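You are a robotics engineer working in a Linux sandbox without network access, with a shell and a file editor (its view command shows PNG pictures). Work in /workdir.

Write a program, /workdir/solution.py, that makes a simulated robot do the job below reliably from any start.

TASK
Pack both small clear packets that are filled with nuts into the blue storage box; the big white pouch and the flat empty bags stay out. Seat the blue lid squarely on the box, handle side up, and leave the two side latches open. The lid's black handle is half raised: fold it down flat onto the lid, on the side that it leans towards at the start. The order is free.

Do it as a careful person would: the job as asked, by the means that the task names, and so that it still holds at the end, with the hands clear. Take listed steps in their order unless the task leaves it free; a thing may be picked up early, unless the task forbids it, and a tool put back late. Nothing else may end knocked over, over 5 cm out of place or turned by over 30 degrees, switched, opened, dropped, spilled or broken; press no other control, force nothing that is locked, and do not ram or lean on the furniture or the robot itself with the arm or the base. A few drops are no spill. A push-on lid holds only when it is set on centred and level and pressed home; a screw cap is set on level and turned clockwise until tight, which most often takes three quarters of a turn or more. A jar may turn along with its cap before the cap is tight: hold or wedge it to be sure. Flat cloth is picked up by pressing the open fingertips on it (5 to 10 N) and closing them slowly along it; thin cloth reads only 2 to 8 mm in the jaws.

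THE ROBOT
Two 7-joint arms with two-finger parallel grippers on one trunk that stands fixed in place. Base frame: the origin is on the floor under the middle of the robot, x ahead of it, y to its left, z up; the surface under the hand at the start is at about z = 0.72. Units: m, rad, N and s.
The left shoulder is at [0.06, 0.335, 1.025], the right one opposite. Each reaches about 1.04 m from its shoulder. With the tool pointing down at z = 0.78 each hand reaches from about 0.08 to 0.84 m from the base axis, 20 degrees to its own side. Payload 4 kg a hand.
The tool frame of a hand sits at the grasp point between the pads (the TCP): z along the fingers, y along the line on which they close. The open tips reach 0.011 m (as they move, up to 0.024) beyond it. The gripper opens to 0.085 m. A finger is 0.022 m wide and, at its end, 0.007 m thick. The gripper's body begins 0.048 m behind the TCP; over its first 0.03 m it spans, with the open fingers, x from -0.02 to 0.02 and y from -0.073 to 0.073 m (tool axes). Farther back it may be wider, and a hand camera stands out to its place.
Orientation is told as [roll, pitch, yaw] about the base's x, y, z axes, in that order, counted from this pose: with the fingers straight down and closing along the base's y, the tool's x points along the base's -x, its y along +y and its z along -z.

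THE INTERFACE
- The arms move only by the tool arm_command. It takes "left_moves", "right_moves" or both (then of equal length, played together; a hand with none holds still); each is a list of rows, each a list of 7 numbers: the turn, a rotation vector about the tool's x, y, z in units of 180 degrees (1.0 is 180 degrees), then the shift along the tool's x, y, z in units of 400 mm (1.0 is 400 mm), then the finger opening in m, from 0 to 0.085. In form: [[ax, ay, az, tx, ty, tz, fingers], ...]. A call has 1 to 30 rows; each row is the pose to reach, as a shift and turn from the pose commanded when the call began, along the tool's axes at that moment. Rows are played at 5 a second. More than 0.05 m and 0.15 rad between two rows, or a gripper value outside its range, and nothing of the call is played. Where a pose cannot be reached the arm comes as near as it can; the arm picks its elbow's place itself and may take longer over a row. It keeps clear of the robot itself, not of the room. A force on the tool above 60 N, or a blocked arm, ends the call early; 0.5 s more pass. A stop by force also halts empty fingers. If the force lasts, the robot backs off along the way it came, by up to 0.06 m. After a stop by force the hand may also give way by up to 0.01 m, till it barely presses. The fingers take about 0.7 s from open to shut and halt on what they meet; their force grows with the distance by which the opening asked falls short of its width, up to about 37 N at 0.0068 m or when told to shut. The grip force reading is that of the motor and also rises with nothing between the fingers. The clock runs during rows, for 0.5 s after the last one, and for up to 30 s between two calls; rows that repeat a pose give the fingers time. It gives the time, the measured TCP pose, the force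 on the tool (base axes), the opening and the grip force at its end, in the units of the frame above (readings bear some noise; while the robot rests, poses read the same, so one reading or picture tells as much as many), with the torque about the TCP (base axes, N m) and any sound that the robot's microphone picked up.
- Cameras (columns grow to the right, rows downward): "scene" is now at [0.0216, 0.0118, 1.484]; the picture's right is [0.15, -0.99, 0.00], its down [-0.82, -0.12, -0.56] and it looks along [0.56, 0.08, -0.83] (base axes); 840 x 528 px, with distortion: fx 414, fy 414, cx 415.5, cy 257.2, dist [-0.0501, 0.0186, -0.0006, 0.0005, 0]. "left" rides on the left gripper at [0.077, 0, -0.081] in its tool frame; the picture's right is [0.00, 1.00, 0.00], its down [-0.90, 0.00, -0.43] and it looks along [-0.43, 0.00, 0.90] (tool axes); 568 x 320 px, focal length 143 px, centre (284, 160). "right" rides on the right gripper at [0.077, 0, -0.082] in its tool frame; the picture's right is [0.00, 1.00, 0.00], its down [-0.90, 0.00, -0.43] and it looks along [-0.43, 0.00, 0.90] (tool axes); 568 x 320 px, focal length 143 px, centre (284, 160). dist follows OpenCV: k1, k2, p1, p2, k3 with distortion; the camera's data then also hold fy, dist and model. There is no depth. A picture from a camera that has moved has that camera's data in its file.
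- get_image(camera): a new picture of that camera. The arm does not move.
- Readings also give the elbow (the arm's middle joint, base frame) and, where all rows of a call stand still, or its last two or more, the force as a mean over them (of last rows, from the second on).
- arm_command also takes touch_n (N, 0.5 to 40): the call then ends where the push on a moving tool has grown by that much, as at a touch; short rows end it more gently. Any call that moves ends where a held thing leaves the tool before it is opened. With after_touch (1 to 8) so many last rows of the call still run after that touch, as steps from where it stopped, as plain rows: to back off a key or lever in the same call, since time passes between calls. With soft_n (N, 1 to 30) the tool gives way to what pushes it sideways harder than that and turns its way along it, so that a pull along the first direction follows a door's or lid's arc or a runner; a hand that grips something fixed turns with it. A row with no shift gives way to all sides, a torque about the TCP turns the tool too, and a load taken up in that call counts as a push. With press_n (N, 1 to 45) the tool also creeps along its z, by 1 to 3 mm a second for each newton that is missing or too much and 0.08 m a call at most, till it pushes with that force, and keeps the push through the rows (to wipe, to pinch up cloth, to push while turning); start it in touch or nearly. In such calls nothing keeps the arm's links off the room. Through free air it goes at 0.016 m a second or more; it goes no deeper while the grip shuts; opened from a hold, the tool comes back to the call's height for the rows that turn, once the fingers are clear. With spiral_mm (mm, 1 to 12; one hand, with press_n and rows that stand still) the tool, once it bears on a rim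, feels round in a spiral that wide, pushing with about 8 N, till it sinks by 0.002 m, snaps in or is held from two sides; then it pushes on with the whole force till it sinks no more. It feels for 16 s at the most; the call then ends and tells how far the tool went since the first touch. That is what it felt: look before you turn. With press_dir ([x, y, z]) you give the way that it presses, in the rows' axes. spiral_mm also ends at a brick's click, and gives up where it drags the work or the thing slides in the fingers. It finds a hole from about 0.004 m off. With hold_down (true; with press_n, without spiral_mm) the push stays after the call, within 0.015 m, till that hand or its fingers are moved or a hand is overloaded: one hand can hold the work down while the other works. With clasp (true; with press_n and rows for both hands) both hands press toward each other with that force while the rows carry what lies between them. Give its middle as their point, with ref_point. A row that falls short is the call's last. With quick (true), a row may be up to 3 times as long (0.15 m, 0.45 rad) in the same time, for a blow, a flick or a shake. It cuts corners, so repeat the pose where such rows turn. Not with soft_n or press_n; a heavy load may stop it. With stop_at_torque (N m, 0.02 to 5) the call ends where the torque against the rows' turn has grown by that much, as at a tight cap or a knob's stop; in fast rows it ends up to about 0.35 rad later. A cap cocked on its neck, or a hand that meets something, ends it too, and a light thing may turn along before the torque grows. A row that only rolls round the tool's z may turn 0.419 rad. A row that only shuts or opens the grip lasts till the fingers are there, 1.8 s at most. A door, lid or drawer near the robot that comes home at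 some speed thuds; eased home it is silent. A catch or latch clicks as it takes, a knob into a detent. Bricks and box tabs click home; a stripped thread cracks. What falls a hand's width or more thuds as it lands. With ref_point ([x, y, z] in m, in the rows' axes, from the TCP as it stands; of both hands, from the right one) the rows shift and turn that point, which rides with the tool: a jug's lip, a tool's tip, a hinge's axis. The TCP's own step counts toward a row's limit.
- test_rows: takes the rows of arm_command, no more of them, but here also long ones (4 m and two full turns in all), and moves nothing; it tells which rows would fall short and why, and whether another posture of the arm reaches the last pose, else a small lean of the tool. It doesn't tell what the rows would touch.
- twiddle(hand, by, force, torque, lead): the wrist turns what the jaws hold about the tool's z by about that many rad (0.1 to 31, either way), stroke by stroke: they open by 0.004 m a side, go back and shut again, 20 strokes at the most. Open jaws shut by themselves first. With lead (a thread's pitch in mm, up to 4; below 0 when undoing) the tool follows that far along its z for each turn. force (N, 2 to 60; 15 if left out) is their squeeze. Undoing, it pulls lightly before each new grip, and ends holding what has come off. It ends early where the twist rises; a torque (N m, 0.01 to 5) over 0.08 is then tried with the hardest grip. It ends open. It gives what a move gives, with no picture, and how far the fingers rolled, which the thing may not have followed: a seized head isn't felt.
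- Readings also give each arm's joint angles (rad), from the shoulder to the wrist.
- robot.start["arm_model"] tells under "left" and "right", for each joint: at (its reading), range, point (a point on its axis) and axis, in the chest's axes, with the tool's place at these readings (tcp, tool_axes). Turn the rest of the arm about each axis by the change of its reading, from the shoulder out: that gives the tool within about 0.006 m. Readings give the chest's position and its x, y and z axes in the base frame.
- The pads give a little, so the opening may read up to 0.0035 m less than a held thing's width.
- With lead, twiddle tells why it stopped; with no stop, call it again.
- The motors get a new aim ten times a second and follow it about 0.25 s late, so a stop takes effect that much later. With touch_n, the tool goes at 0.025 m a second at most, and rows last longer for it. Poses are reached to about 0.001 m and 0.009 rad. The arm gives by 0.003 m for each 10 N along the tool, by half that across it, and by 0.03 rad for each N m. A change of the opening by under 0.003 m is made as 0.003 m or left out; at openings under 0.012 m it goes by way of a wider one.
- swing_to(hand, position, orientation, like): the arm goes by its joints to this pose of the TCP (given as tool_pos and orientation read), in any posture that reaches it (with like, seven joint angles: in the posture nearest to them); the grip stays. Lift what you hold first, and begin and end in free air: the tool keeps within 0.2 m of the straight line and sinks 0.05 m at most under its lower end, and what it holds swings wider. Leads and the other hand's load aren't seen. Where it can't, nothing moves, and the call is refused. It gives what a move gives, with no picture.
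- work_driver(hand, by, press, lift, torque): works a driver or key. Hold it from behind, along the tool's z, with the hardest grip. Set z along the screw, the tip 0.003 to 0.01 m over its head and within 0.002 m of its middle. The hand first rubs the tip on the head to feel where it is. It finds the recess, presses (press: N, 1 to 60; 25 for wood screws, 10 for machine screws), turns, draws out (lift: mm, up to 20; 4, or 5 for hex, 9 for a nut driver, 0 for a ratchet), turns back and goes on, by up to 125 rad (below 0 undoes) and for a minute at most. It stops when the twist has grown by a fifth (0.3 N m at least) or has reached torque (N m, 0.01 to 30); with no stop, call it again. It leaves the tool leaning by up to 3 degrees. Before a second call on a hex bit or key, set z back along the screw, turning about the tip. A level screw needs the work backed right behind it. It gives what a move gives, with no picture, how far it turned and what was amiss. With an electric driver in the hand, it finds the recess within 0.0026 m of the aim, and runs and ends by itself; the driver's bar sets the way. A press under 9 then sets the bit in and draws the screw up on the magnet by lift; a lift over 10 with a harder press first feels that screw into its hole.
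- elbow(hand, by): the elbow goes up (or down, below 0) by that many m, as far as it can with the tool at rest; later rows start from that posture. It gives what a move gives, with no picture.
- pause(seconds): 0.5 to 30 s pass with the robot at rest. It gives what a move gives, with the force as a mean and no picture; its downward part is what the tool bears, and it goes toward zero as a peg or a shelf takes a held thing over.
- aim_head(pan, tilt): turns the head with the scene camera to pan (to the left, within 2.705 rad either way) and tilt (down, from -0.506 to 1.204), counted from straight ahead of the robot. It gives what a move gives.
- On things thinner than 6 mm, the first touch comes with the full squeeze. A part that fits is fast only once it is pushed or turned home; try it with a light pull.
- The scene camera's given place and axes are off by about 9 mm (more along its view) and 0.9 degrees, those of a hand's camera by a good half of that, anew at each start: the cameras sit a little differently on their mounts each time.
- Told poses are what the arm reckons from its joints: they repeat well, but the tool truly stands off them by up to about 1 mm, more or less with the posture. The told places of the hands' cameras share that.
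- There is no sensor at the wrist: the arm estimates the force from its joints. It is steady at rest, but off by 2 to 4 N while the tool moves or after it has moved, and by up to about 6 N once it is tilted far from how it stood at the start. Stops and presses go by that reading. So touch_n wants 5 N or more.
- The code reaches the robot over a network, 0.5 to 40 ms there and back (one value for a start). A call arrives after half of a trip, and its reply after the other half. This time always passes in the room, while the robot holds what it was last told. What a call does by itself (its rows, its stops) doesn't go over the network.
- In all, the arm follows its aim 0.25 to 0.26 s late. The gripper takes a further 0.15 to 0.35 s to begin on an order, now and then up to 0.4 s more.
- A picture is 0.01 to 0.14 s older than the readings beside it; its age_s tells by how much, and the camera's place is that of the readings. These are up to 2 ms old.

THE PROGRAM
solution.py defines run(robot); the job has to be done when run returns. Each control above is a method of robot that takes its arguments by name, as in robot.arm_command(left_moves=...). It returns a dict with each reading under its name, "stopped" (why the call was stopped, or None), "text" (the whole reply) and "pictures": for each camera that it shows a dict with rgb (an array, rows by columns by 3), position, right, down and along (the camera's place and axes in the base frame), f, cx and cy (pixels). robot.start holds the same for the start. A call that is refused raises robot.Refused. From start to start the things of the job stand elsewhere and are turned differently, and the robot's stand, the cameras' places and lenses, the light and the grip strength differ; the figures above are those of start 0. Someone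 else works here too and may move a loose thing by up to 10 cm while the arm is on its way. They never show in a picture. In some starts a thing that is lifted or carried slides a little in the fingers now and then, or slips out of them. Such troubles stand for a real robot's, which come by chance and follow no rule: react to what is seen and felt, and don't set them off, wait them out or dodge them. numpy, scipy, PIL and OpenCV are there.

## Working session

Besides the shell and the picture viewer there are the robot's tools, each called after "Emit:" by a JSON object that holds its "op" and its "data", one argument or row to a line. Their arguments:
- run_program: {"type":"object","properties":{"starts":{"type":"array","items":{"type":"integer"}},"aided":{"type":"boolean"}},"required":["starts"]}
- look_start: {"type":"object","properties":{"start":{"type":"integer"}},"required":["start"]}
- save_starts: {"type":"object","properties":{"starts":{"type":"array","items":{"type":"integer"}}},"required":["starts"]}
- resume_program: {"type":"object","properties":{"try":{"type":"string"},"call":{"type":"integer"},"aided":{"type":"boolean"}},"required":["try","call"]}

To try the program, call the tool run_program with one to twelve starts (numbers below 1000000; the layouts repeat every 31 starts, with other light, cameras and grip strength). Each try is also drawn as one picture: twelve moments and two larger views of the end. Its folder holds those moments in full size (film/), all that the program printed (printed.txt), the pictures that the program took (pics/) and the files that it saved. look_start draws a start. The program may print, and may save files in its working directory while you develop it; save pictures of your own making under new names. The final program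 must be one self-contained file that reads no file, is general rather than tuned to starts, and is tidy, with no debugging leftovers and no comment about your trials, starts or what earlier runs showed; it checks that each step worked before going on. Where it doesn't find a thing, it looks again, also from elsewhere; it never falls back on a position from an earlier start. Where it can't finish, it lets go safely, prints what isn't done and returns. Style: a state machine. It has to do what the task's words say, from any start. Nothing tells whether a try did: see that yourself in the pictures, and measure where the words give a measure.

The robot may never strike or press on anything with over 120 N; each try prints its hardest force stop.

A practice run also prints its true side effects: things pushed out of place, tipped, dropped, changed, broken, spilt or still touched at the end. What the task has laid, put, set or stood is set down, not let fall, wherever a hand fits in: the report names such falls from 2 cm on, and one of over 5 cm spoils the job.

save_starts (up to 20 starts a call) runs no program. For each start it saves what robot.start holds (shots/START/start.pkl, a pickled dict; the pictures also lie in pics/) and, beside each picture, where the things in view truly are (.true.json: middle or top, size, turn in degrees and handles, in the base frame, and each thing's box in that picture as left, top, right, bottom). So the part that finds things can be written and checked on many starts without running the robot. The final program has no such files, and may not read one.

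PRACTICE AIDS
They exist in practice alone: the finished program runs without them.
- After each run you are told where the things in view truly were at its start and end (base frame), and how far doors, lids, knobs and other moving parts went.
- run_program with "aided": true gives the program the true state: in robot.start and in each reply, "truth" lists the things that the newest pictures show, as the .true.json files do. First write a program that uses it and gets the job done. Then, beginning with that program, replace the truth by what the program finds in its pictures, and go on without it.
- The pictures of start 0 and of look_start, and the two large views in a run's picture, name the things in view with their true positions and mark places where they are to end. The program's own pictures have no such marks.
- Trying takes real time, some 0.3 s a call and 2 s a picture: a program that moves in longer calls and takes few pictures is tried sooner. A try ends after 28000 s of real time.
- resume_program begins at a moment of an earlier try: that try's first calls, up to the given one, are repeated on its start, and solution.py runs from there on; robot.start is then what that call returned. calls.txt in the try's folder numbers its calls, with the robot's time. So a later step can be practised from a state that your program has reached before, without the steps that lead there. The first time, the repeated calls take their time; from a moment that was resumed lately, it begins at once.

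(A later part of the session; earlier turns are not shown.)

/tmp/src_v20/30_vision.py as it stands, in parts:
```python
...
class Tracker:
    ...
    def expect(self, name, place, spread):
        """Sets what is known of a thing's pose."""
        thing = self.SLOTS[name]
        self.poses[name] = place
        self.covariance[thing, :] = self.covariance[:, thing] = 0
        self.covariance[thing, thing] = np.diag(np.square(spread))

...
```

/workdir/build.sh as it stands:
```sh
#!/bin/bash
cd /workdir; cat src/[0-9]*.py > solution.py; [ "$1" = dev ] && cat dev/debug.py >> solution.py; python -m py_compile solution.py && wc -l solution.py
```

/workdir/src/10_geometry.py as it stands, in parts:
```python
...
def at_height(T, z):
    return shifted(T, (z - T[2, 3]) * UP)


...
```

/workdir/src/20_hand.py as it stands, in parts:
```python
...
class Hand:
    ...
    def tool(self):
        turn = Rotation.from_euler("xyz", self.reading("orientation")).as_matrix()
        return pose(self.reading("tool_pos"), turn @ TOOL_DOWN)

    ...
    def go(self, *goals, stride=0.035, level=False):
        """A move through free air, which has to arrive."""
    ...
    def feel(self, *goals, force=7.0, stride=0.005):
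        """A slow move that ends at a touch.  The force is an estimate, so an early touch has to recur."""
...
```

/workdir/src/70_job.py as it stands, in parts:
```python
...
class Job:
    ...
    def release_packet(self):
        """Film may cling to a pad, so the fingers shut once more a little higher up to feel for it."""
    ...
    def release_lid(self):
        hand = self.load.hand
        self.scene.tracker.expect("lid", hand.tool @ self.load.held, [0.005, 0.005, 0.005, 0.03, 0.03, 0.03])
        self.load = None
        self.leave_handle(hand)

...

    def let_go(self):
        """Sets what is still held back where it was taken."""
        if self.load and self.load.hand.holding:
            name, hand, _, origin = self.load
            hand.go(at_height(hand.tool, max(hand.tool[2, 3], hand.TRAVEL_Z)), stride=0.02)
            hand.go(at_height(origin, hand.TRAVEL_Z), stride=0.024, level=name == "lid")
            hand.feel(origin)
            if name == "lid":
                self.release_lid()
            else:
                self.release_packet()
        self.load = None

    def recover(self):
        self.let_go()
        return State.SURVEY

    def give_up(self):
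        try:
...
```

Emit:
{"op": "run_program", "data": {
  "starts": [70,71,72,73,74,75,76,77,78,79,80,81]
}}

```text
start 70: the program ran to its end; ended at 257 s after 127 calls; force stops 0; side effects: none; picture: runs/041_start70/film.png
truly, at the start (base frame, m): nut packet middle [0.601, 0.139, 0.75], turned -90.0 degrees; storage box middle [0.751, 0.139, 0.78], turned -90.0 degrees; nut packet middle [0.3, -0.09, 0.73], turned -2.0 degrees; storage box lid middle [0.772, -0.189, 0.732], turned -165.0 degrees; storage box handle middle [0.776, -0.204, 0.76], turned to 54.9 degrees (shut 0.0, open 180.0); small zip bag middle [0.53, -0.258, 0.722]; small zip bag middle [0.535, -0.148, 0.722]; small zip bag middle [0.532, -0.368, 0.722]; clear tub middle [0.601, 0.139, 0.747], turned -90.0 degrees; torn zip bag middle [0.625, -0.258, 0.722]
truly, at the end (base frame, m): storage box middle [0.775, 0.071, 0.78], turned -90.0 degrees; storage box lid middle [0.777, 0.071, 0.843], turned 90.0 degrees; storage box handle middle [0.749, 0.071, 0.849], turned to -0.0 degrees (shut 0.0, open 180.0); flour scoop middle [0.55, -0.63, 0.736], turned -86.0 degrees; kitchen scale tare button middle [0.624, -0.515, 0.739], slid to -0.0 (shut 0.0, open 0.002); small zip bag middle [0.532, -0.368, 0.722]; small zip bag middle [0.522, 0.334, 0.722]; nut pouch middle [0.688, 0.532, 0.736]; bowl middle [0.644, 0.353, 0.756], turned -90.0 degrees; spoon middle [0.646, 0.32, 0.769], turned 94.0 degrees; kitchen scale middle [0.71, -0.46, 0.729], turned -90.0 degrees
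truly, parts that move: storage box handle turns from 0 (shut) to 180 (open) degrees: 54.9 at the start, -0 to 72.2 on the way, -0 at the end; kitchen scale tare button slides from 0 (shut) to 2 (open) mm: -0 at the start, -0 to -0 on the way, -0 at the end; left box latch turns from 0 (shut) to 80 (open) degrees: 80 at the start, 80 to 80 on the way, 80 at the end; right box latch turns from 0 (shut) to 80 (open) degrees: 80 at the start, 80 to 80 on the way, 80 at the end
REST_LID: the right hand did not arrive: stopped in row 10 (right hand): the held thing left the tool; the commanded pose is now the measured one
calls 127 cpu 21

start 71: the program ran to its end; ended at 312 s after 145 calls; force stops 0; side effects: none; picture: runs/041_start71/film.png
truly, at the start (base frame, m): nut packet middle [0.6, 0.139, 0.75], turned -90.0 degrees; storage box middle [0.892, 0.115, 0.78], turned 169.0 degrees; nut packet middle [0.413, -0.146, 0.73], turned -14.0 degrees; storage box lid middle [0.745, -0.198, 0.732], turned 62.0 degrees; storage box handle middle [0.731, -0.19, 0.76], turned to 54.7 degrees (shut 0.0, open 180.0); clear tub middle [0.6, 0.139, 0.747], turned -90.0 degrees; small zip bag middle [0.535, -0.148, 0.722]; small zip bag middle [0.53, -0.258, 0.722]; right box latch middle [0.761, 0.141, 0.82], turned to 80.0 degrees (shut 0.0, open 80.0)
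truly, at the end (base frame, m): storage box middle [0.892, 0.115, 0.78], turned 169.0 degrees; storage box lid middle [0.894, 0.115, 0.843], turned -11.0 degrees; storage box handle middle [0.899, 0.141, 0.849], turned to -0.0 degrees (shut 0.0, open 180.0); flour scoop middle [0.55, -0.63, 0.736], turned -86.0 degrees; kitchen scale tare button middle [0.624, -0.515, 0.739], slid to -0.0 (shut 0.0, open 0.002); small zip bag middle [0.532, -0.368, 0.722]; small zip bag middle [0.522, 0.334, 0.722]; nut pouch middle [0.688, 0.532, 0.736]; bowl middle [0.644, 0.353, 0.756], turned -90.0 degrees; spoon middle [0.645, 0.321, 0.769], turned 94.0 degrees; kitchen scale middle [0.71, -0.46, 0.729], turned -90.0 degrees
truly, parts that move: storage box handle turns from 0 (shut) to 180 (open) degrees: 54.7 at the start, -0 to 74.3 on the way, -0 at the end; right box latch turns from 0 (shut) to 80 (open) degrees: 80 at the start, 80 to 80 on the way, 80 at the end; kitchen scale tare button slides from 0 (shut) to 2 (open) mm: -0 at the start, -0 to -0 on the way, -0 at the end; left box latch turns from 0 (shut) to 80 (open) degrees: 80 at the start, 80 to 80 on the way, 80 at the end
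PICK_LID: the right hand did not arrive: stopped in row 5 (right hand): the held thing left the tool; the commanded pose is now the measured one
calls 145 cpu 26

start 72: the program ran to its end; ended at 262 s after 122 calls; force stops 0; side effects: none; picture: runs/041_start72/film.png
truly, at the start (base frame, m): nut packet middle [0.65, 0.139, 0.75], turned -90.0 degrees; storage box middle [0.801, 0.139, 0.78], turned -90.0 degrees; nut packet middle [0.371, 0.158, 0.73], turned -39.0 degrees; storage box lid middle [0.98, -0.139, 0.73], turned -164.0 degrees; storage box handle middle [0.984, -0.154, 0.759], turned to 54.8 degrees (shut 0.0, open 180.0); clear tub middle [0.65, 0.139, 0.747], turned -90.0 degrees; small zip bag middle [0.572, 0.334, 0.722]
truly, at the end (base frame, m): storage box middle [0.801, 0.139, 0.78], turned -90.0 degrees; storage box lid middle [0.803, 0.14, 0.843], turned 90.0 degrees; storage box handle middle [0.776, 0.14, 0.849], turned to -0.0 degrees (shut 0.0, open 180.0); flour scoop middle [0.6, -0.63, 0.736], turned -86.0 degrees; kitchen scale tare button middle [0.674, -0.515, 0.739], slid to -0.0 (shut 0.0, open 0.002); small zip bag middle [0.582, -0.368, 0.722]; small zip bag middle [0.572, 0.334, 0.722]
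truly, parts that move: storage box handle turns from 0 (shut) to 180 (open) degrees: 54.8 at the start, -0 to 54.8 on the way, -0 at the end; kitchen scale tare button slides from 0 (shut) to 2 (open) mm: -0 at the start, -0 to -0 on the way, -0 at the end; left box latch turns from 0 (shut) to 80 (open) degrees: 80 at the start, 80 to 80 on the way, 80 at the end; right box latch turns from 0 (shut) to 80 (open) degrees: 80 at the start, 80 to 80 on the way, 80 at the end

calls 122 cpu 22

start 73: the program ran to its end; ended at 371 s after 166 calls; force stops 0; side effects: none; picture: runs/041_start73/film.png
truly, at the start (base frame, m): nut packet middle [0.651, 0.139, 0.75], turned -90.0 degrees; storage box middle [0.801, 0.139, 0.78], turned -90.0 degrees; nut packet middle [0.294, 0.253, 0.73], turned 178.0 degrees; storage box lid middle [0.881, -0.192, 0.73], turned 86.0 degrees; storage box handle middle [0.865, -0.191, 0.759], turned to 54.8 degrees (shut 0.0, open 180.0); small zip bag middle [0.585, -0.148, 0.722]; small zip bag middle [0.58, -0.258, 0.722]; small zip bag middle [0.582, -0.368, 0.722]; clear tub middle [0.651, 0.139, 0.747], turned -90.0 degrees; torn zip bag middle [0.675, -0.258, 0.722]; small zip bag middle [0.572, 0.334, 0.722]
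truly, at the end (base frame, m): storage box middle [0.801, 0.139, 0.78], turned -90.0 degrees; storage box lid middle [0.803, 0.138, 0.843], turned 90.0 degrees; storage box handle middle [0.775, 0.139, 0.849], turned to -0.0 degrees (shut 0.0, open 180.0); flour scoop middle [0.6, -0.63, 0.736], turned -86.0 degrees; kitchen scale tare button middle [0.674, -0.515, 0.739], slid to -0.0 (shut 0.0, open 0.002); small zip bag middle [0.582, -0.368, 0.722]; small zip bag middle [0.572, 0.334, 0.722]
truly, parts that move: storage box handle turns from 0 (shut) to 180 (open) degrees: 54.8 at the start, -0 to 55.5 on the way, -0 at the end; kitchen scale tare button slides from 0 (shut) to 2 (open) mm: -0 at the start, -0 to -0 on the way, -0 at the end; left box latch turns from 0 (shut) to 80 (open) degrees: 80 at the start, 80 to 80 on the way, 80 at the end; right box latch turns from 0 (shut) to 80 (open) degrees: 80 at the start, 80 to 80 on the way, 80 at the end
SWING #62 left [-1.41  0.48 -1.11  1.63  0.44  1.31  0.72] -> [-0.69  0.27 -0.04  1.66  0.01  1.22  1.15] None
PICK_LID: the right hand did not arrive: stopped in row 5 (right hand): the held thing left the tool; the commanded pose is now the measured one
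PICK_LID: the right hand did not arrive: stopped in row 10 (right hand): the held thing left the tool; the commanded pose is now the measured one
PICK_LID: the right hand did not arrive: stopped in row 7 (right hand): the held thing left the tool; the commanded pose is now the measured one
calls 166 cpu 35

start 74: the program ran to its end; ended at 213 s after 100 calls; force stops 0; side effects: none; picture: runs/041_start74/film.png
truly, at the start (base frame, m): nut packet middle [0.601, 0.089, 0.75], turned -90.0 degrees; storage box middle [0.751, 0.089, 0.78], turned -90.0 degrees; nut packet middle [0.331, -0.061, 0.73], turned -179.0 degrees; storage box lid middle [0.798, -0.207, 0.73], turned 26.0 degrees; storage box handle middle [0.791, -0.193, 0.759], turned to 54.8 degrees (shut 0.0, open 180.0); clear tub middle [0.601, 0.089, 0.747], turned -90.0 degrees; small zip bag middle [0.522, 0.284, 0.722]; left box latch middle [0.751, 0.222, 0.82], turned to 80.0 degrees (shut 0.0, open 80.0); spoon middle [0.646, 0.27, 0.769], turned 94.0 degrees; bowl middle [0.644, 0.303, 0.756], turned -90.0 degrees
truly, at the end (base frame, m): storage box middle [0.751, 0.089, 0.78], turned -90.0 degrees; storage box lid middle [0.753, 0.09, 0.843], turned 90.0 degrees; storage box handle middle [0.725, 0.09, 0.849], turned to -0.0 degrees (shut 0.0, open 180.0); flour scoop middle [0.55, -0.68, 0.736], turned -86.0 degrees; small zip bag middle [0.532, -0.418, 0.722]; kitchen scale tare button middle [0.624, -0.565, 0.739], slid to -0.0 (shut 0.0, open 0.002); small zip bag middle [0.53, -0.308, 0.722]; nut pouch middle [0.688, 0.482, 0.736]; small zip bag middle [0.522, 0.284, 0.722]; kitchen scale middle [0.71, -0.51, 0.729], turned -90.0 degrees
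truly, parts that move: storage box handle turns from 0 (shut) to 180 (open) degrees: 54.8 at the start, -0 to 55.3 on the way, -0 at the end; left box latch turns from 0 (shut) to 80 (open) degrees: 80 at the start, 80 to 80 on the way, 80 at the end; kitchen scale tare button slides from 0 (shut) to 2 (open) mm: -0 at the start, -0 to -0 on the way, -0 at the end; right box latch turns from 0 (shut) to 80 (open) degrees: 80 at the start, 80 to 80 on the way, 80 at the end

calls 100 cpu 15

start 75: the program ran to its end; ended at 263 s after 123 calls; force stops 0; side effects: none; picture: runs/041_start75/film.png
truly, at the start (base frame, m): nut packet middle [0.601, 0.239, 0.75], turned -90.0 degrees; storage box middle [0.751, 0.239, 0.78], turned -90.0 degrees; nut packet middle [0.475, 0.142, 0.73], turned 6.0 degrees; storage box lid middle [0.929, -0.07, 0.73], turned 140.0 degrees; storage box handle middle [0.919, -0.082, 0.759], turned to 54.8 degrees (shut 0.0, open 180.0); clear tub middle [0.601, 0.239, 0.747], turned -90.0 degrees; right box latch middle [0.751, 0.105, 0.82], turned to 80.0 degrees (shut 0.0, open 80.0); left box latch middle [0.751, 0.372, 0.82], turned to 80.0 degrees (shut 0.0, open 80.0); small zip bag middle [0.522, 0.434, 0.722]; small zip bag middle [0.53, -0.158, 0.722]; spoon middle [0.646, 0.42, 0.769], turned 94.0 degrees; bowl middle [0.644, 0.453, 0.756], turned -90.0 degrees; small zip bag middle [0.535, -0.048, 0.722]; small zip bag middle [0.532, -0.268, 0.722]; torn zip bag middle [0.625, -0.158, 0.722]
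truly, at the end (base frame, m): storage box middle [0.751, 0.239, 0.78], turned -90.0 degrees; storage box lid middle [0.751, 0.24, 0.843], turned 90.0 degrees; storage box handle middle [0.724, 0.24, 0.849], turned to -0.0 degrees (shut 0.0, open 180.0); flour scoop middle [0.55, -0.53, 0.736], turned -86.0 degrees; small zip bag middle [0.522, 0.434, 0.722]; bowl middle [0.644, 0.453, 0.756], turned -90.0 degrees; spoon middle [0.646, 0.42, 0.769], turned 94.0 degrees; kitchen scale tare button middle [0.624, -0.415, 0.739], slid to -0.0 (shut 0.0, open 0.002); nut pouch middle [0.688, 0.632, 0.736]; small zip bag middle [0.532, -0.268, 0.722]
truly, parts that move: storage box handle turns from 0 (shut) to 180 (open) degrees: 54.8 at the start, -0 to 54.8 on the way, -0 at the end; right box latch turns from 0 (shut) to 80 (open) degrees: 80 at the start, 80 to 80 on the way, 80 at the end; left box latch turns from 0 (shut) to 80 (open) degrees: 80 at the start, 80 to 80 on the way, 80 at the end; kitchen scale tare button slides from 0 (shut) to 2 (open) mm: -0 at the start, -0 to -0 on the way, -0 at the end
SWING #83 right [ 0.1   0.39  1.08  1.68 -0.36  1.28  1.54] -> [-0.68  0.27 -0.02  1.66  0.01  1.21  1.14] None
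calls 123 cpu 21

start 76: the program ran to its end; ended at 258 s after 122 calls; force stops 0; side effects: none; picture: runs/041_start76/film.png
truly, at the start (base frame, m): nut packet middle [0.601, 0.189, 0.75], turned -90.0 degrees; storage box middle [0.751, 0.189, 0.78], turned -90.0 degrees; nut packet middle [0.473, 0.185, 0.73], turned 10.0 degrees; storage box lid middle [0.86, -0.143, 0.73], turned 168.0 degrees; storage box handle middle [0.857, -0.159, 0.759], turned to 54.8 degrees (shut 0.0, open 180.0); small zip bag middle [0.53, -0.208, 0.722]; small zip bag middle [0.535, -0.098, 0.722]; clear tub middle [0.601, 0.189, 0.747], turned -90.0 degrees; small zip bag middle [0.532, -0.318, 0.722]; torn zip bag middle [0.625, -0.208, 0.722]; small zip bag middle [0.522, 0.384, 0.722]
truly, at the end (base frame, m): storage box middle [0.751, 0.189, 0.78], turned -90.0 degrees; storage box lid middle [0.751, 0.188, 0.843], turned -90.0 degrees; storage box handle middle [0.779, 0.188, 0.849], turned to -0.0 degrees (shut 0.0, open 180.0); flour scoop middle [0.55, -0.58, 0.736], turned -86.0 degrees; small zip bag middle [0.522, 0.384, 0.722]; kitchen scale tare button middle [0.624, -0.465, 0.739], slid to -0.0 (shut 0.0, open 0.002); bowl middle [0.644, 0.403, 0.756], turned -90.0 degrees; spoon middle [0.646, 0.37, 0.769], turned 94.0 degrees; nut pouch middle [0.688, 0.582, 0.736]; small zip bag middle [0.532, -0.318, 0.722]
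truly, parts that move: storage box handle turns from 0 (shut) to 180 (open) degrees: 54.8 at the start, -0 to 59.2 on the way, -0 at the end; kitchen scale tare button slides from 0 (shut) to 2 (open) mm: -0 at the start, -0 to -0 on the way, -0 at the end; left box latch turns from 0 (shut) to 80 (open) degrees: 80 at the start, 80 to 80 on the way, 80 at the end; right box latch turns from 0 (shut) to 80 (open) degrees: 80 at the start, 80 to 80 on the way, 80 at the end

calls 122 cpu 21

start 77: the program ran to its end; ended at 368 s after 161 calls; force stops 0; side effects: none; picture: runs/041_start77/film.png
truly, at the start (base frame, m): nut packet middle [0.601, 0.089, 0.75], turned -90.0 degrees; storage box middle [0.889, 0.092, 0.78], turned 10.0 degrees; nut packet middle [0.409, 0.22, 0.73], turned 133.0 degrees; storage box lid middle [0.932, -0.258, 0.73], turned -14.0 degrees; storage box handle middle [0.936, -0.243, 0.759], turned to 54.8 degrees (shut 0.0, open 180.0); clear tub middle [0.601, 0.089, 0.747], turned -90.0 degrees; small zip bag middle [0.522, 0.284, 0.722]; left box latch middle [0.757, 0.07, 0.82], turned to 80.0 degrees (shut 0.0, open 80.0); spoon middle [0.646, 0.27, 0.769], turned 94.0 degrees; bowl middle [0.644, 0.303, 0.756], turned -90.0 degrees; small zip bag middle [0.535, -0.198, 0.722]; small zip bag middle [0.53, -0.308, 0.722]
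truly, at the end (base frame, m): storage box middle [0.889, 0.092, 0.78], turned 10.0 degrees; storage box lid middle [0.889, 0.092, 0.843], turned -171.0 degrees; storage box handle middle [0.893, 0.065, 0.849], turned to -0.0 degrees (shut 0.0, open 180.0); flour scoop middle [0.55, -0.68, 0.736], turned -86.0 degrees; small zip bag middle [0.532, -0.418, 0.722]; kitchen scale tare button middle [0.624, -0.565, 0.739], slid to -0.0 (shut 0.0, open 0.002); small zip bag middle [0.53, -0.308, 0.722]; nut pouch middle [0.688, 0.482, 0.736]; kitchen scale middle [0.71, -0.51, 0.729], turned -90.0 degrees; small zip bag middle [0.522, 0.284, 0.722]
truly, parts that move: storage box handle turns from 0 (shut) to 180 (open) degrees: 54.8 at the start, -0 to 69.6 on the way, -0 at the end; left box latch turns from 0 (shut) to 80 (open) degrees: 80 at the start, 80 to 80 on the way, 80 at the end; kitchen scale tare button slides from 0 (shut) to 2 (open) mm: -0 at the start, -0 to -0 on the way, -0 at the end; right box latch turns from 0 (shut) to 80 (open) degrees: 80 at the start, 80 to 80 on the way, 80 at the end
CHECK_BOX: no packet is to be seen in the box
PICK_LID: the left hand did not arrive: stopped in row 6 (left hand): the held thing left the tool; the commanded pose is now the measured one
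calls 161 cpu 38

start 78: the program ran to its end; ended at 271 s after 124 calls; force stops 0; side effects: none; picture: runs/041_start78/film.png
truly, at the start (base frame, m): nut packet middle [0.65, 0.139, 0.75], turned -90.0 degrees; storage box middle [0.917, 0.181, 0.78], turned -3.0 degrees; nut packet middle [0.463, -0.141, 0.73], turned 3.0 degrees; storage box lid middle [0.898, -0.085, 0.73], turned 83.0 degrees; storage box handle middle [0.882, -0.083, 0.759], turned to 54.8 degrees (shut 0.0, open 180.0); clear tub middle [0.65, 0.139, 0.747], turned -90.0 degrees; small zip bag middle [0.585, -0.148, 0.722]; small zip bag middle [0.572, 0.334, 0.722]; small zip bag middle [0.58, -0.258, 0.722]
truly, at the end (base frame, m): storage box middle [0.917, 0.181, 0.78], turned -3.0 degrees; storage box lid middle [0.918, 0.181, 0.843], turned -3.0 degrees; storage box handle middle [0.919, 0.208, 0.849], turned to -0.0 degrees (shut 0.0, open 180.0); flour scoop middle [0.6, -0.63, 0.736], turned -86.0 degrees; kitchen scale tare button middle [0.674, -0.515, 0.739], slid to -0.0 (shut 0.0, open 0.002); small zip bag middle [0.582, -0.368, 0.722]; small zip bag middle [0.572, 0.334, 0.722]
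truly, parts that move: storage box handle turns from 0 (shut) to 180 (open) degrees: 54.8 at the start, -0 to 65 on the way, -0 at the end; kitchen scale tare button slides from 0 (shut) to 2 (open) mm: -0 at the start, -0 to -0 on the way, -0 at the end; left box latch turns from 0 (shut) to 80 (open) degrees: 80 at the start, 80 to 80 on the way, 80 at the end; right box latch turns from 0 (shut) to 80 (open) degrees: 80 at the start, 80 to 80 on the way, 80 at the end

calls 124 cpu 25

start 79: the program ran to its end; ended at 322 s after 146 calls; force stops 0; side effects: none; picture: runs/041_start79/film.png
truly, at the start (base frame, m): nut packet middle [0.601, 0.139, 0.75], turned -90.0 degrees; storage box middle [0.904, 0.122, 0.78], turned -39.0 degrees; nut packet middle [0.428, 0.234, 0.73], turned -145.0 degrees; storage box lid middle [0.903, -0.193, 0.73], turned 107.0 degrees; storage box handle middle [0.888, -0.198, 0.759], turned to 54.8 degrees (shut 0.0, open 180.0); small zip bag middle [0.53, -0.258, 0.722]; small zip bag middle [0.535, -0.148, 0.722]; small zip bag middle [0.532, -0.368, 0.722]; torn zip bag middle [0.625, -0.258, 0.722]; kitchen scale tare button middle [0.624, -0.515, 0.739], slid to -0.0 (shut 0.0, open 0.002); clear tub middle [0.601, 0.139, 0.747], turned -90.0 degrees
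truly, at the end (base frame, m): storage box middle [0.904, 0.122, 0.78], turned -39.0 degrees; storage box lid middle [0.904, 0.122, 0.843], turned 141.0 degrees; storage box handle middle [0.887, 0.101, 0.849], turned to -0.0 degrees (shut 0.0, open 180.0); flour scoop middle [0.55, -0.63, 0.736], turned -86.0 degrees; kitchen scale tare button middle [0.624, -0.515, 0.739], slid to -0.0 (shut 0.0, open 0.002); small zip bag middle [0.532, -0.368, 0.722]; small zip bag middle [0.522, 0.334, 0.722]; nut pouch middle [0.688, 0.532, 0.736]; bowl middle [0.644, 0.353, 0.756], turned -90.0 degrees; spoon middle [0.646, 0.32, 0.769], turned 94.0 degrees; kitchen scale middle [0.71, -0.46, 0.729], turned -90.0 degrees
truly, parts that move: storage box handle turns from 0 (shut) to 180 (open) degrees: 54.8 at the start, -0 to 82.8 on the way, -0 at the end; kitchen scale tare button slides from 0 (shut) to 2 (open) mm: -0 at the start, -0 to -0 on the way, -0 at the end; left box latch turns from 0 (shut) to 80 (open) degrees: 80 at the start, 80 to 80 on the way, 80 at the end; right box latch turns from 0 (shut) to 80 (open) degrees: 80 at the start, 80 to 80 on the way, 80 at the end
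PICK_LID: the right hand did not arrive: stopped in row 5 (right hand): the held thing left the tool; the commanded pose is now the measured one
SWING #94 right [-1.49  0.83 -1.64  1.63  0.83  1.58  0.32] -> [-0.69  0.27 -0.04  1.66  0.01  1.22  1.14] None
SWING #146 left [-1.42  0.48 -1.12  1.64  0.44  1.3   0.72] -> [-0.69  0.27 -0.03  1.66  0.01  1.21  1.14] None
calls 146 cpu 27

start 80: the program ran to its end; ended at 214 s after 100 calls; force stops 0; side effects: none; picture: runs/041_start80/film.png
truly, at the start (base frame, m): nut packet middle [0.601, 0.089, 0.75], turned -90.0 degrees; storage box middle [0.751, 0.089, 0.78], turned -90.0 degrees; nut packet middle [0.379, -0.011, 0.73], turned -62.0 degrees; storage box lid middle [0.716, -0.24, 0.731], turned -9.0 degrees; storage box handle middle [0.718, -0.224, 0.76], turned to 54.6 degrees (shut 0.0, open 180.0); clear tub middle [0.601, 0.089, 0.747], turned -90.0 degrees; small zip bag middle [0.535, -0.198, 0.722]; small zip bag middle [0.53, -0.308, 0.722]
truly, at the end (base frame, m): storage box middle [0.752, 0.089, 0.78], turned -90.0 degrees; storage box lid middle [0.754, 0.088, 0.843], turned 90.0 degrees; storage box handle middle [0.727, 0.088, 0.849], turned to -0.0 degrees (shut 0.0, open 180.0); flour scoop middle [0.55, -0.68, 0.736], turned -86.0 degrees; small zip bag middle [0.532, -0.418, 0.722]; kitchen scale tare button middle [0.624, -0.565, 0.739], slid to -0.0 (shut 0.0, open 0.002); small zip bag middle [0.53, -0.308, 0.722]; nut pouch middle [0.688, 0.482, 0.736]; kitchen scale middle [0.71, -0.51, 0.729], turned -90.0 degrees; small zip bag middle [0.522, 0.284, 0.722]
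truly, parts that move: storage box handle turns from 0 (shut) to 180 (open) degrees: 54.6 at the start, -0 to 55.3 on the way, -0 at the end; kitchen scale tare button slides from 0 (shut) to 2 (open) mm: -0 at the start, -0 to -0 on the way, -0 at the end; left box latch turns from 0 (shut) to 80 (open) degrees: 80 at the start, 80 to 80 on the way, 80 at the end; right box latch turns from 0 (shut) to 80 (open) degrees: 80 at the start, 80 to 80 on the way, 80 at the end

calls 100 cpu 16

start 81: the program ran to its end; ended at 251 s after 122 calls; force stops 0; side effects: none; picture: runs/041_start81/film.png
truly, at the start (base frame, m): nut packet middle [0.601, 0.189, 0.75], turned -90.0 degrees; storage box middle [0.751, 0.189, 0.78], turned -90.0 degrees; nut packet middle [0.372, 0.209, 0.73], turned -172.0 degrees; storage box lid middle [0.871, -0.139, 0.73], turned 163.0 degrees; storage box handle middle [0.866, -0.154, 0.759], turned to 54.8 degrees (shut 0.0, open 180.0); small zip bag middle [0.535, -0.098, 0.722]; small zip bag middle [0.53, -0.208, 0.722]; small zip bag middle [0.532, -0.318, 0.722]; torn zip bag middle [0.625, -0.208, 0.722]; clear tub middle [0.601, 0.189, 0.747], turned -90.0 degrees; small zip bag middle [0.522, 0.384, 0.722]; right box latch middle [0.751, 0.055, 0.82], turned to 80.0 degrees (shut 0.0, open 80.0)
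truly, at the end (base frame, m): storage box middle [0.751, 0.189, 0.78], turned -90.0 degrees; storage box lid middle [0.751, 0.188, 0.843], turned -90.0 degrees; storage box handle middle [0.779, 0.188, 0.849], turned to -0.0 degrees (shut 0.0, open 180.0); flour scoop middle [0.55, -0.58, 0.736], turned -86.0 degrees; small zip bag middle [0.522, 0.384, 0.722]; kitchen scale tare button middle [0.624, -0.465, 0.739], slid to -0.0 (shut 0.0, open 0.002); bowl middle [0.644, 0.403, 0.756], turned -90.0 degrees; spoon middle [0.646, 0.37, 0.769], turned 94.0 degrees; nut pouch middle [0.688, 0.582, 0.736]; small zip bag middle [0.532, -0.318, 0.722]
truly, parts that move: storage box handle turns from 0 (shut) to 180 (open) degrees: 54.8 at the start, -0 to 56.9 on the way, -0 at the end; right box latch turns from 0 (shut) to 80 (open) degrees: 80 at the start, 80 to 80 on the way, 80 at the end; kitchen scale tare button slides from 0 (shut) to 2 (open) mm: -0 at the start, -0 to -0 on the way, -0 at the end; left box latch turns from 0 (shut) to 80 (open) degrees: 80 at the start, 80 to 80 on the way, 80 at the end

calls 122 cpu 20
```

```bash
cd /workdir; for s in 70 71 73 77 79; do echo == $s; grep -v " sup " runs/041_start$s/log.txt | grep -B5 -A2 -E "^(PICK|REST)_LID" | grep -vE "find_tub|^PICK|^REST|SURVEY" | sed -e 's/stop=in row.*TOUCH.*/TOUCH/' -e 's/(.* hand): the held.*/LEFT/'| cut -c1-140; done; echo == 77; grep -B14 -A8 "^CHECK_BOX" runs/041_start77/log.txt | cut -c1-170
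```

```text
== 70
   #70 right (0.779 -0.210 0.7722 y14.8 t4.6) F=[-1.4  0.3 -1.3] w=0.0092 g=32.8 stop=
   #71 right (0.778 -0.250 0.8027 y14.9 t4.7) F=[-0.1  1.8 -2. ] w=0.0092 g=32.3 stop=
   #72 right (0.766 -0.252 0.9514 y14.9 t4.7) F=[-1.1  1.7 -2.7] w=0.0092 g=32.9 stop=
#74 t=165 REST_LID handle 54/None []
   #75 right LEFT
#75 t=168 RECOVER handle 54/None []
== 71
   plan right cost 0.61 grip (0.727 -0.188 0.7714 y61.5 t0.3) to (0.375 -0.075 0.7200 y-11.2 t0.0)
   #68 right (0.727 -0.188 0.7710 y61.6 t0.6) F=[1.8 2.1 1.1] w=0.0304 g=0.0 stop=
   #69 right (0.727 -0.188 0.7710 y61.5 t0.6) F=[1.7 2.1 1.2] w=0.0092 g=31.0 stop=
   #70 right (0.727 -0.188 0.8009 y61.6 t0.6) F=[0.5 2.4 0.7] w=0.0092 g=30.5 stop=
   #71 right LEFT
#71 t=170 RECOVER handle 56/None []
== 73
   plan right cost 0.51 grip (0.858 -0.191 0.7724 y87.8 t20.2) to (0.410 -0.090 0.7200 y89.7 t0.0)
   #71 right (0.858 -0.191 0.7730 y87.7 t20.1) F=[ 1.6 -1.5 -0.8] w=0.0295 g=0.0 stop=
   #72 right (0.858 -0.191 0.7730 y87.7 t20.1) F=[ 1.9 -1.3 -1.1] w=0.0091 g=28.8 stop=
   #73 right (0.858 -0.191 0.8026 y87.7 t20.0) F=[-0.7 -0.1 -5. ] w=0.0091 g=28.6 stop=
   #74 right LEFT
#74 t=182 RECOVER handle 57/None []
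--
   plan right cost 0.50 grip (0.855 -0.192 0.7710 y90.1 t20.0) to (0.410 -0.090 0.7200 y89.7 t0.0)
   #84 right (0.854 -0.192 0.7706 y89.9 t20.0) F=[ 0.8 -0.6 -1.2] w=0.0300 g=0.0 stop=
   #85 right (0.854 -0.192 0.7711 y89.9 t20.0) F=[ 0.3 -0.8 -0.9] w=0.0091 g=28.9 stop=
   #86 right (0.854 -0.193 0.8009 y89.9 t20.0) F=[-0.6 -0.3 -1.6] w=0.0091 g=28.4 stop=
   #87 right LEFT
#87 t=216 RECOVER handle 53/None []
--
   plan right cost 0.41 grip (0.827 -0.196 0.7680 y96.7 t15.3) to (0.410 -0.040 0.7200 y89.8 t0.0)
   #97 right (0.827 -0.195 0.7683 y96.4 t14.9) F=[-0.8 -0.7  0.1] w=0.0305 g=0.0 stop=
   #98 right (0.827 -0.196 0.7680 y96.4 t14.9) F=[-1.1 -1.1  0.5] w=0.0091 g=28.9 stop=
   #99 right (0.827 -0.196 0.7983 y96.4 t14.9) F=[-1.  -0.1 -3.2] w=0.0091 g=28.7 stop=
   #100 right LEFT
#100 t=248 RECOVER handle 46/None []
== 77
   plan left cost 0.72 grip (0.339 -0.210 0.7700 y24.7 t40.4) to (0.889 0.091 0.8326 y-170.4 t0.2)
   plan left cost 0.72 grip (0.339 -0.208 0.7733 y24.5 t40.1) to (0.889 0.091 0.8324 y-170.4 t0.2)
   #107 left (0.340 -0.208 0.7745 y24.4 t40.1) F=[ 0.   1.  -0.3] w=0.0296 g=0.1 stop=
   #108 left (0.339 -0.208 0.7742 y24.9 t40.1) F=[0.6 1.7 0.1] w=0.0096 g=33.8 stop=
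   #109 left LEFT
#109 t=265 RECOVER handle 58/None []
== 79
   plan right cost 0.82 grip (0.880 -0.200 0.7714 y-76.0 t25.2) to (0.405 -0.015 0.7200 y141.4 t0.0)
   #67 right (0.879 -0.198 0.7717 y-75.8 t25.4) F=[-1.7 -0.7  0.8] w=0.0304 g=0.0 stop=
   #68 right (0.880 -0.199 0.7715 y-75.9 t25.4) F=[-1.8 -0.1  0.8] w=0.0091 g=42.4 stop=
   #69 right (0.879 -0.199 0.8015 y-75.8 t25.4) F=[-1.7 -2.2 -0.6] w=0.0091 g=42.6 stop=
   #70 right LEFT
#70 t=172 RECOVER handle 56/None []
== 77
   #20 left (0.607 0.091 0.7511 y172.8 t0.4) F=[-0.5 -0.8 -0.8] w=0.0052 g=18.2 stop=
   #21 left (0.606 0.090 0.7905 y172.8 t0.3) F=[ 1.  -0.7 -0.9] w=0.0052 g=17.8 stop=
   #22 left (0.606 0.091 0.9502 y172.8 t0.3) F=[ 1.6  0.8 -0.8] w=0.0048 g=17.7 stop=
   release fall 0.012 (0.889 0.074 0.7647 y-31.4 t30.0) held [-0.006  0.     0.017]
#22 t=64 PACK_PACKET handle 55/None []
   #23 left (0.821 0.119 0.9398 y-32.1 t22.8) F=[ 0.6  0.7 -0.8] w=0.0048 g=17.6 stop=
   #24 left box sup 0.87 (0.888 0.092 0.7199 y9.6 t0.1) 
   #25 left (0.879 0.075 0.9193 y-31.1 t29.9) F=[ 0.4 -1.5  1. ] w=0.0048 g=17.6 stop=
   #26 left (0.889 0.074 0.7706 y-31.6 t29.9) F=[ 0.4 -0.1  0.5] w=0.0048 g=17.3 stop=
   #27 left (0.889 0.073 0.7643 y-31.2 t30.3) F=[0.7 0.7 1. ] w=0.0048 g=17.8 stop=
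   #30 left (0.889 0.074 0.8038 y-31.2 t30.3) F=[1.1 0.7 1.2] w=0.0000 g=26.5 stop=
#32 t=88 CHECK_BOX handle 55/None []
   #34 left box sup 1.00 (0.888 0.092 0.7199 y9.6 t0.1) 
   #34 nuts_in_box 0.008
CHECK_BOX: no packet is to be seen in the box
#34 t=89 RECOVER handle 55/None []
#34 t=89 SURVEY handle 55/None []
   #36 scene lid sup 1.00 (0.931 -0.258 0.7208 y-13.7 t0.1) 
   #36 scene box sup 1.00 (0.888 0.092 0.7198 y9.6 t0.1) 
   #36 find_packets [('(0.400 0.216 0.7400 y45.0 t0.0)', 0.98), ('(0.746 0.436 0.7400 y150.0 t0.0)', 0.35)]
#36 t=94 PICK_PACKET handle 55/None []
   #36 find_tub ('(0.594 0.090 0.7200 y90.0 t0.0)', 0.67)
   #38 find_packets [('(0.410 0.220 0.7300 y45.0 t0.0)', 0.81)]
```

```bash
cd /workdir; for s in 70 71 73 77 79; do grep -E "^   #.*held thing left.*" runs/041_start$s/log.txt | grep -v "w=0.07" | cut -c1-110; done; python - <<'EOF'
import glob,re,numpy as np
v=[]
for f in sorted(glob.glob('runs/0[234]*/log.txt')):
    x=re.findall(r'nuts_in_box ([\d.]+)',open(f).read())
    if x: v.append((float(x[0]),x,f.split('/')[1]))
v.sort(); print(len(v), v[:8])
EOF
ls runs/041_start77/pics | grep png | head -14 | tr '\n' ' '; grep -E "CHECK_BOX|nuts_in" runs/041_start77/log.txt
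```

```text
   #75 right (0.574 -0.121 0.9532 y-36.8 t4.8) F=[-1.7 -0.9 -1.8] w=0.0000 g=26.7 stop=in row 10 (right hand):
   #71 right (0.727 -0.188 0.8777 y61.7 t0.5) F=[-1.9  1.9  1.4] w=0.0000 g=25.2 stop=in row 5 (right hand): t
   #74 right (0.852 -0.192 0.8833 y87.7 t20.1) F=[ 2.8 -0.9 -2.2] w=0.0000 g=23.5 stop=in row 5 (right hand): 
   #87 right (0.841 -0.193 0.9515 y90.0 t20.0) F=[-0.2  0.   1. ] w=0.0000 g=23.1 stop=in row 10 (right hand):
   #100 right (0.815 -0.198 0.9109 y96.5 t15.1) F=[ 1.6 -1.4 -0.7] w=0.0000 g=20.9 stop=in row 7 (right hand):
   #109 left (0.339 -0.208 0.8044 y24.9 t40.1) F=[0.4 0.2 1.7] w=0.0000 g=27.1 stop=in row 6 (left hand): the 
   #70 right (0.877 -0.200 0.8828 y-75.8 t25.4) F=[-1.1  0.   0.1] w=0.0000 g=32.7 stop=in row 5 (right hand):
54 [(0.0, ['0.0', '0.03', '0.094'], '028_start13'), (0.008, ['0.008', '0.028', '0.036'], '041_start77'), (0.014, ['0.014', '0.067'], '038_start67'), (0.018, ['0.018', '0.075'], '021_start10'), (0.028, ['0.028', '0.066'], '041_start72'), (0.03, ['0.03', '0.088'], '021_start23'), (0.032, ['0.032', '0.199'], '041_start71'), (0.034, ['0.034', '0.132'], '021_start24')]
000_left.png 000_right.png 000_scene.png 006_scene.png 009_left.png 011_left.png 014_scene.png 017_left.png 024_left.png 033_left.png 046_left.png 048_scene.png 051_left.png 055_left.png #32 t=88 CHECK_BOX handle 55/None []
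   #34 nuts_in_box 0.008
CHECK_BOX: no packet is to be seen in the box
#58 t=143 CHECK_BOX handle 55/None []
   #60 nuts_in_box 0.028
#72 t=182 CHECK_BOX handle 55/None []
   #74 nuts_in_box 0.036
```

```bash
cd /workdir; cat > /tmp/e.py <<'EOF'
s = open('src/70_job.py').read()
a = s.index("    def let_go(self):"); b = s.index("    def recover(self):")
s = s[:a] + '''    def let_go(self):
        """Sets what is still held back where it was taken."""
        if self.load is None:
            return
        name, hand, held, origin = self.load
        if hand.holding:
            hand.go(at_height(hand.tool, max(hand.tool[2, 3], hand.TRAVEL_Z)), stride=0.02)
            hand.go(at_height(origin, hand.TRAVEL_Z), stride=0.024, level=name == "lid")
            hand.feel(origin)
            if name == "lid":
                self.release_lid()
            else:
                self.release_packet()
        elif name == "lid":    # how it was turned when it slipped out tells which side the handle belongs to
            self.scene.tracker.expect("lid", hand.tool @ held, self.scene.PERCHED)
        self.load = None

''' + s[b:]
open('src/70_job.py', 'w').write(s)
EOF
python /tmp/e.py; ./build.sh dev
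```

```text
1495 solution.py
```

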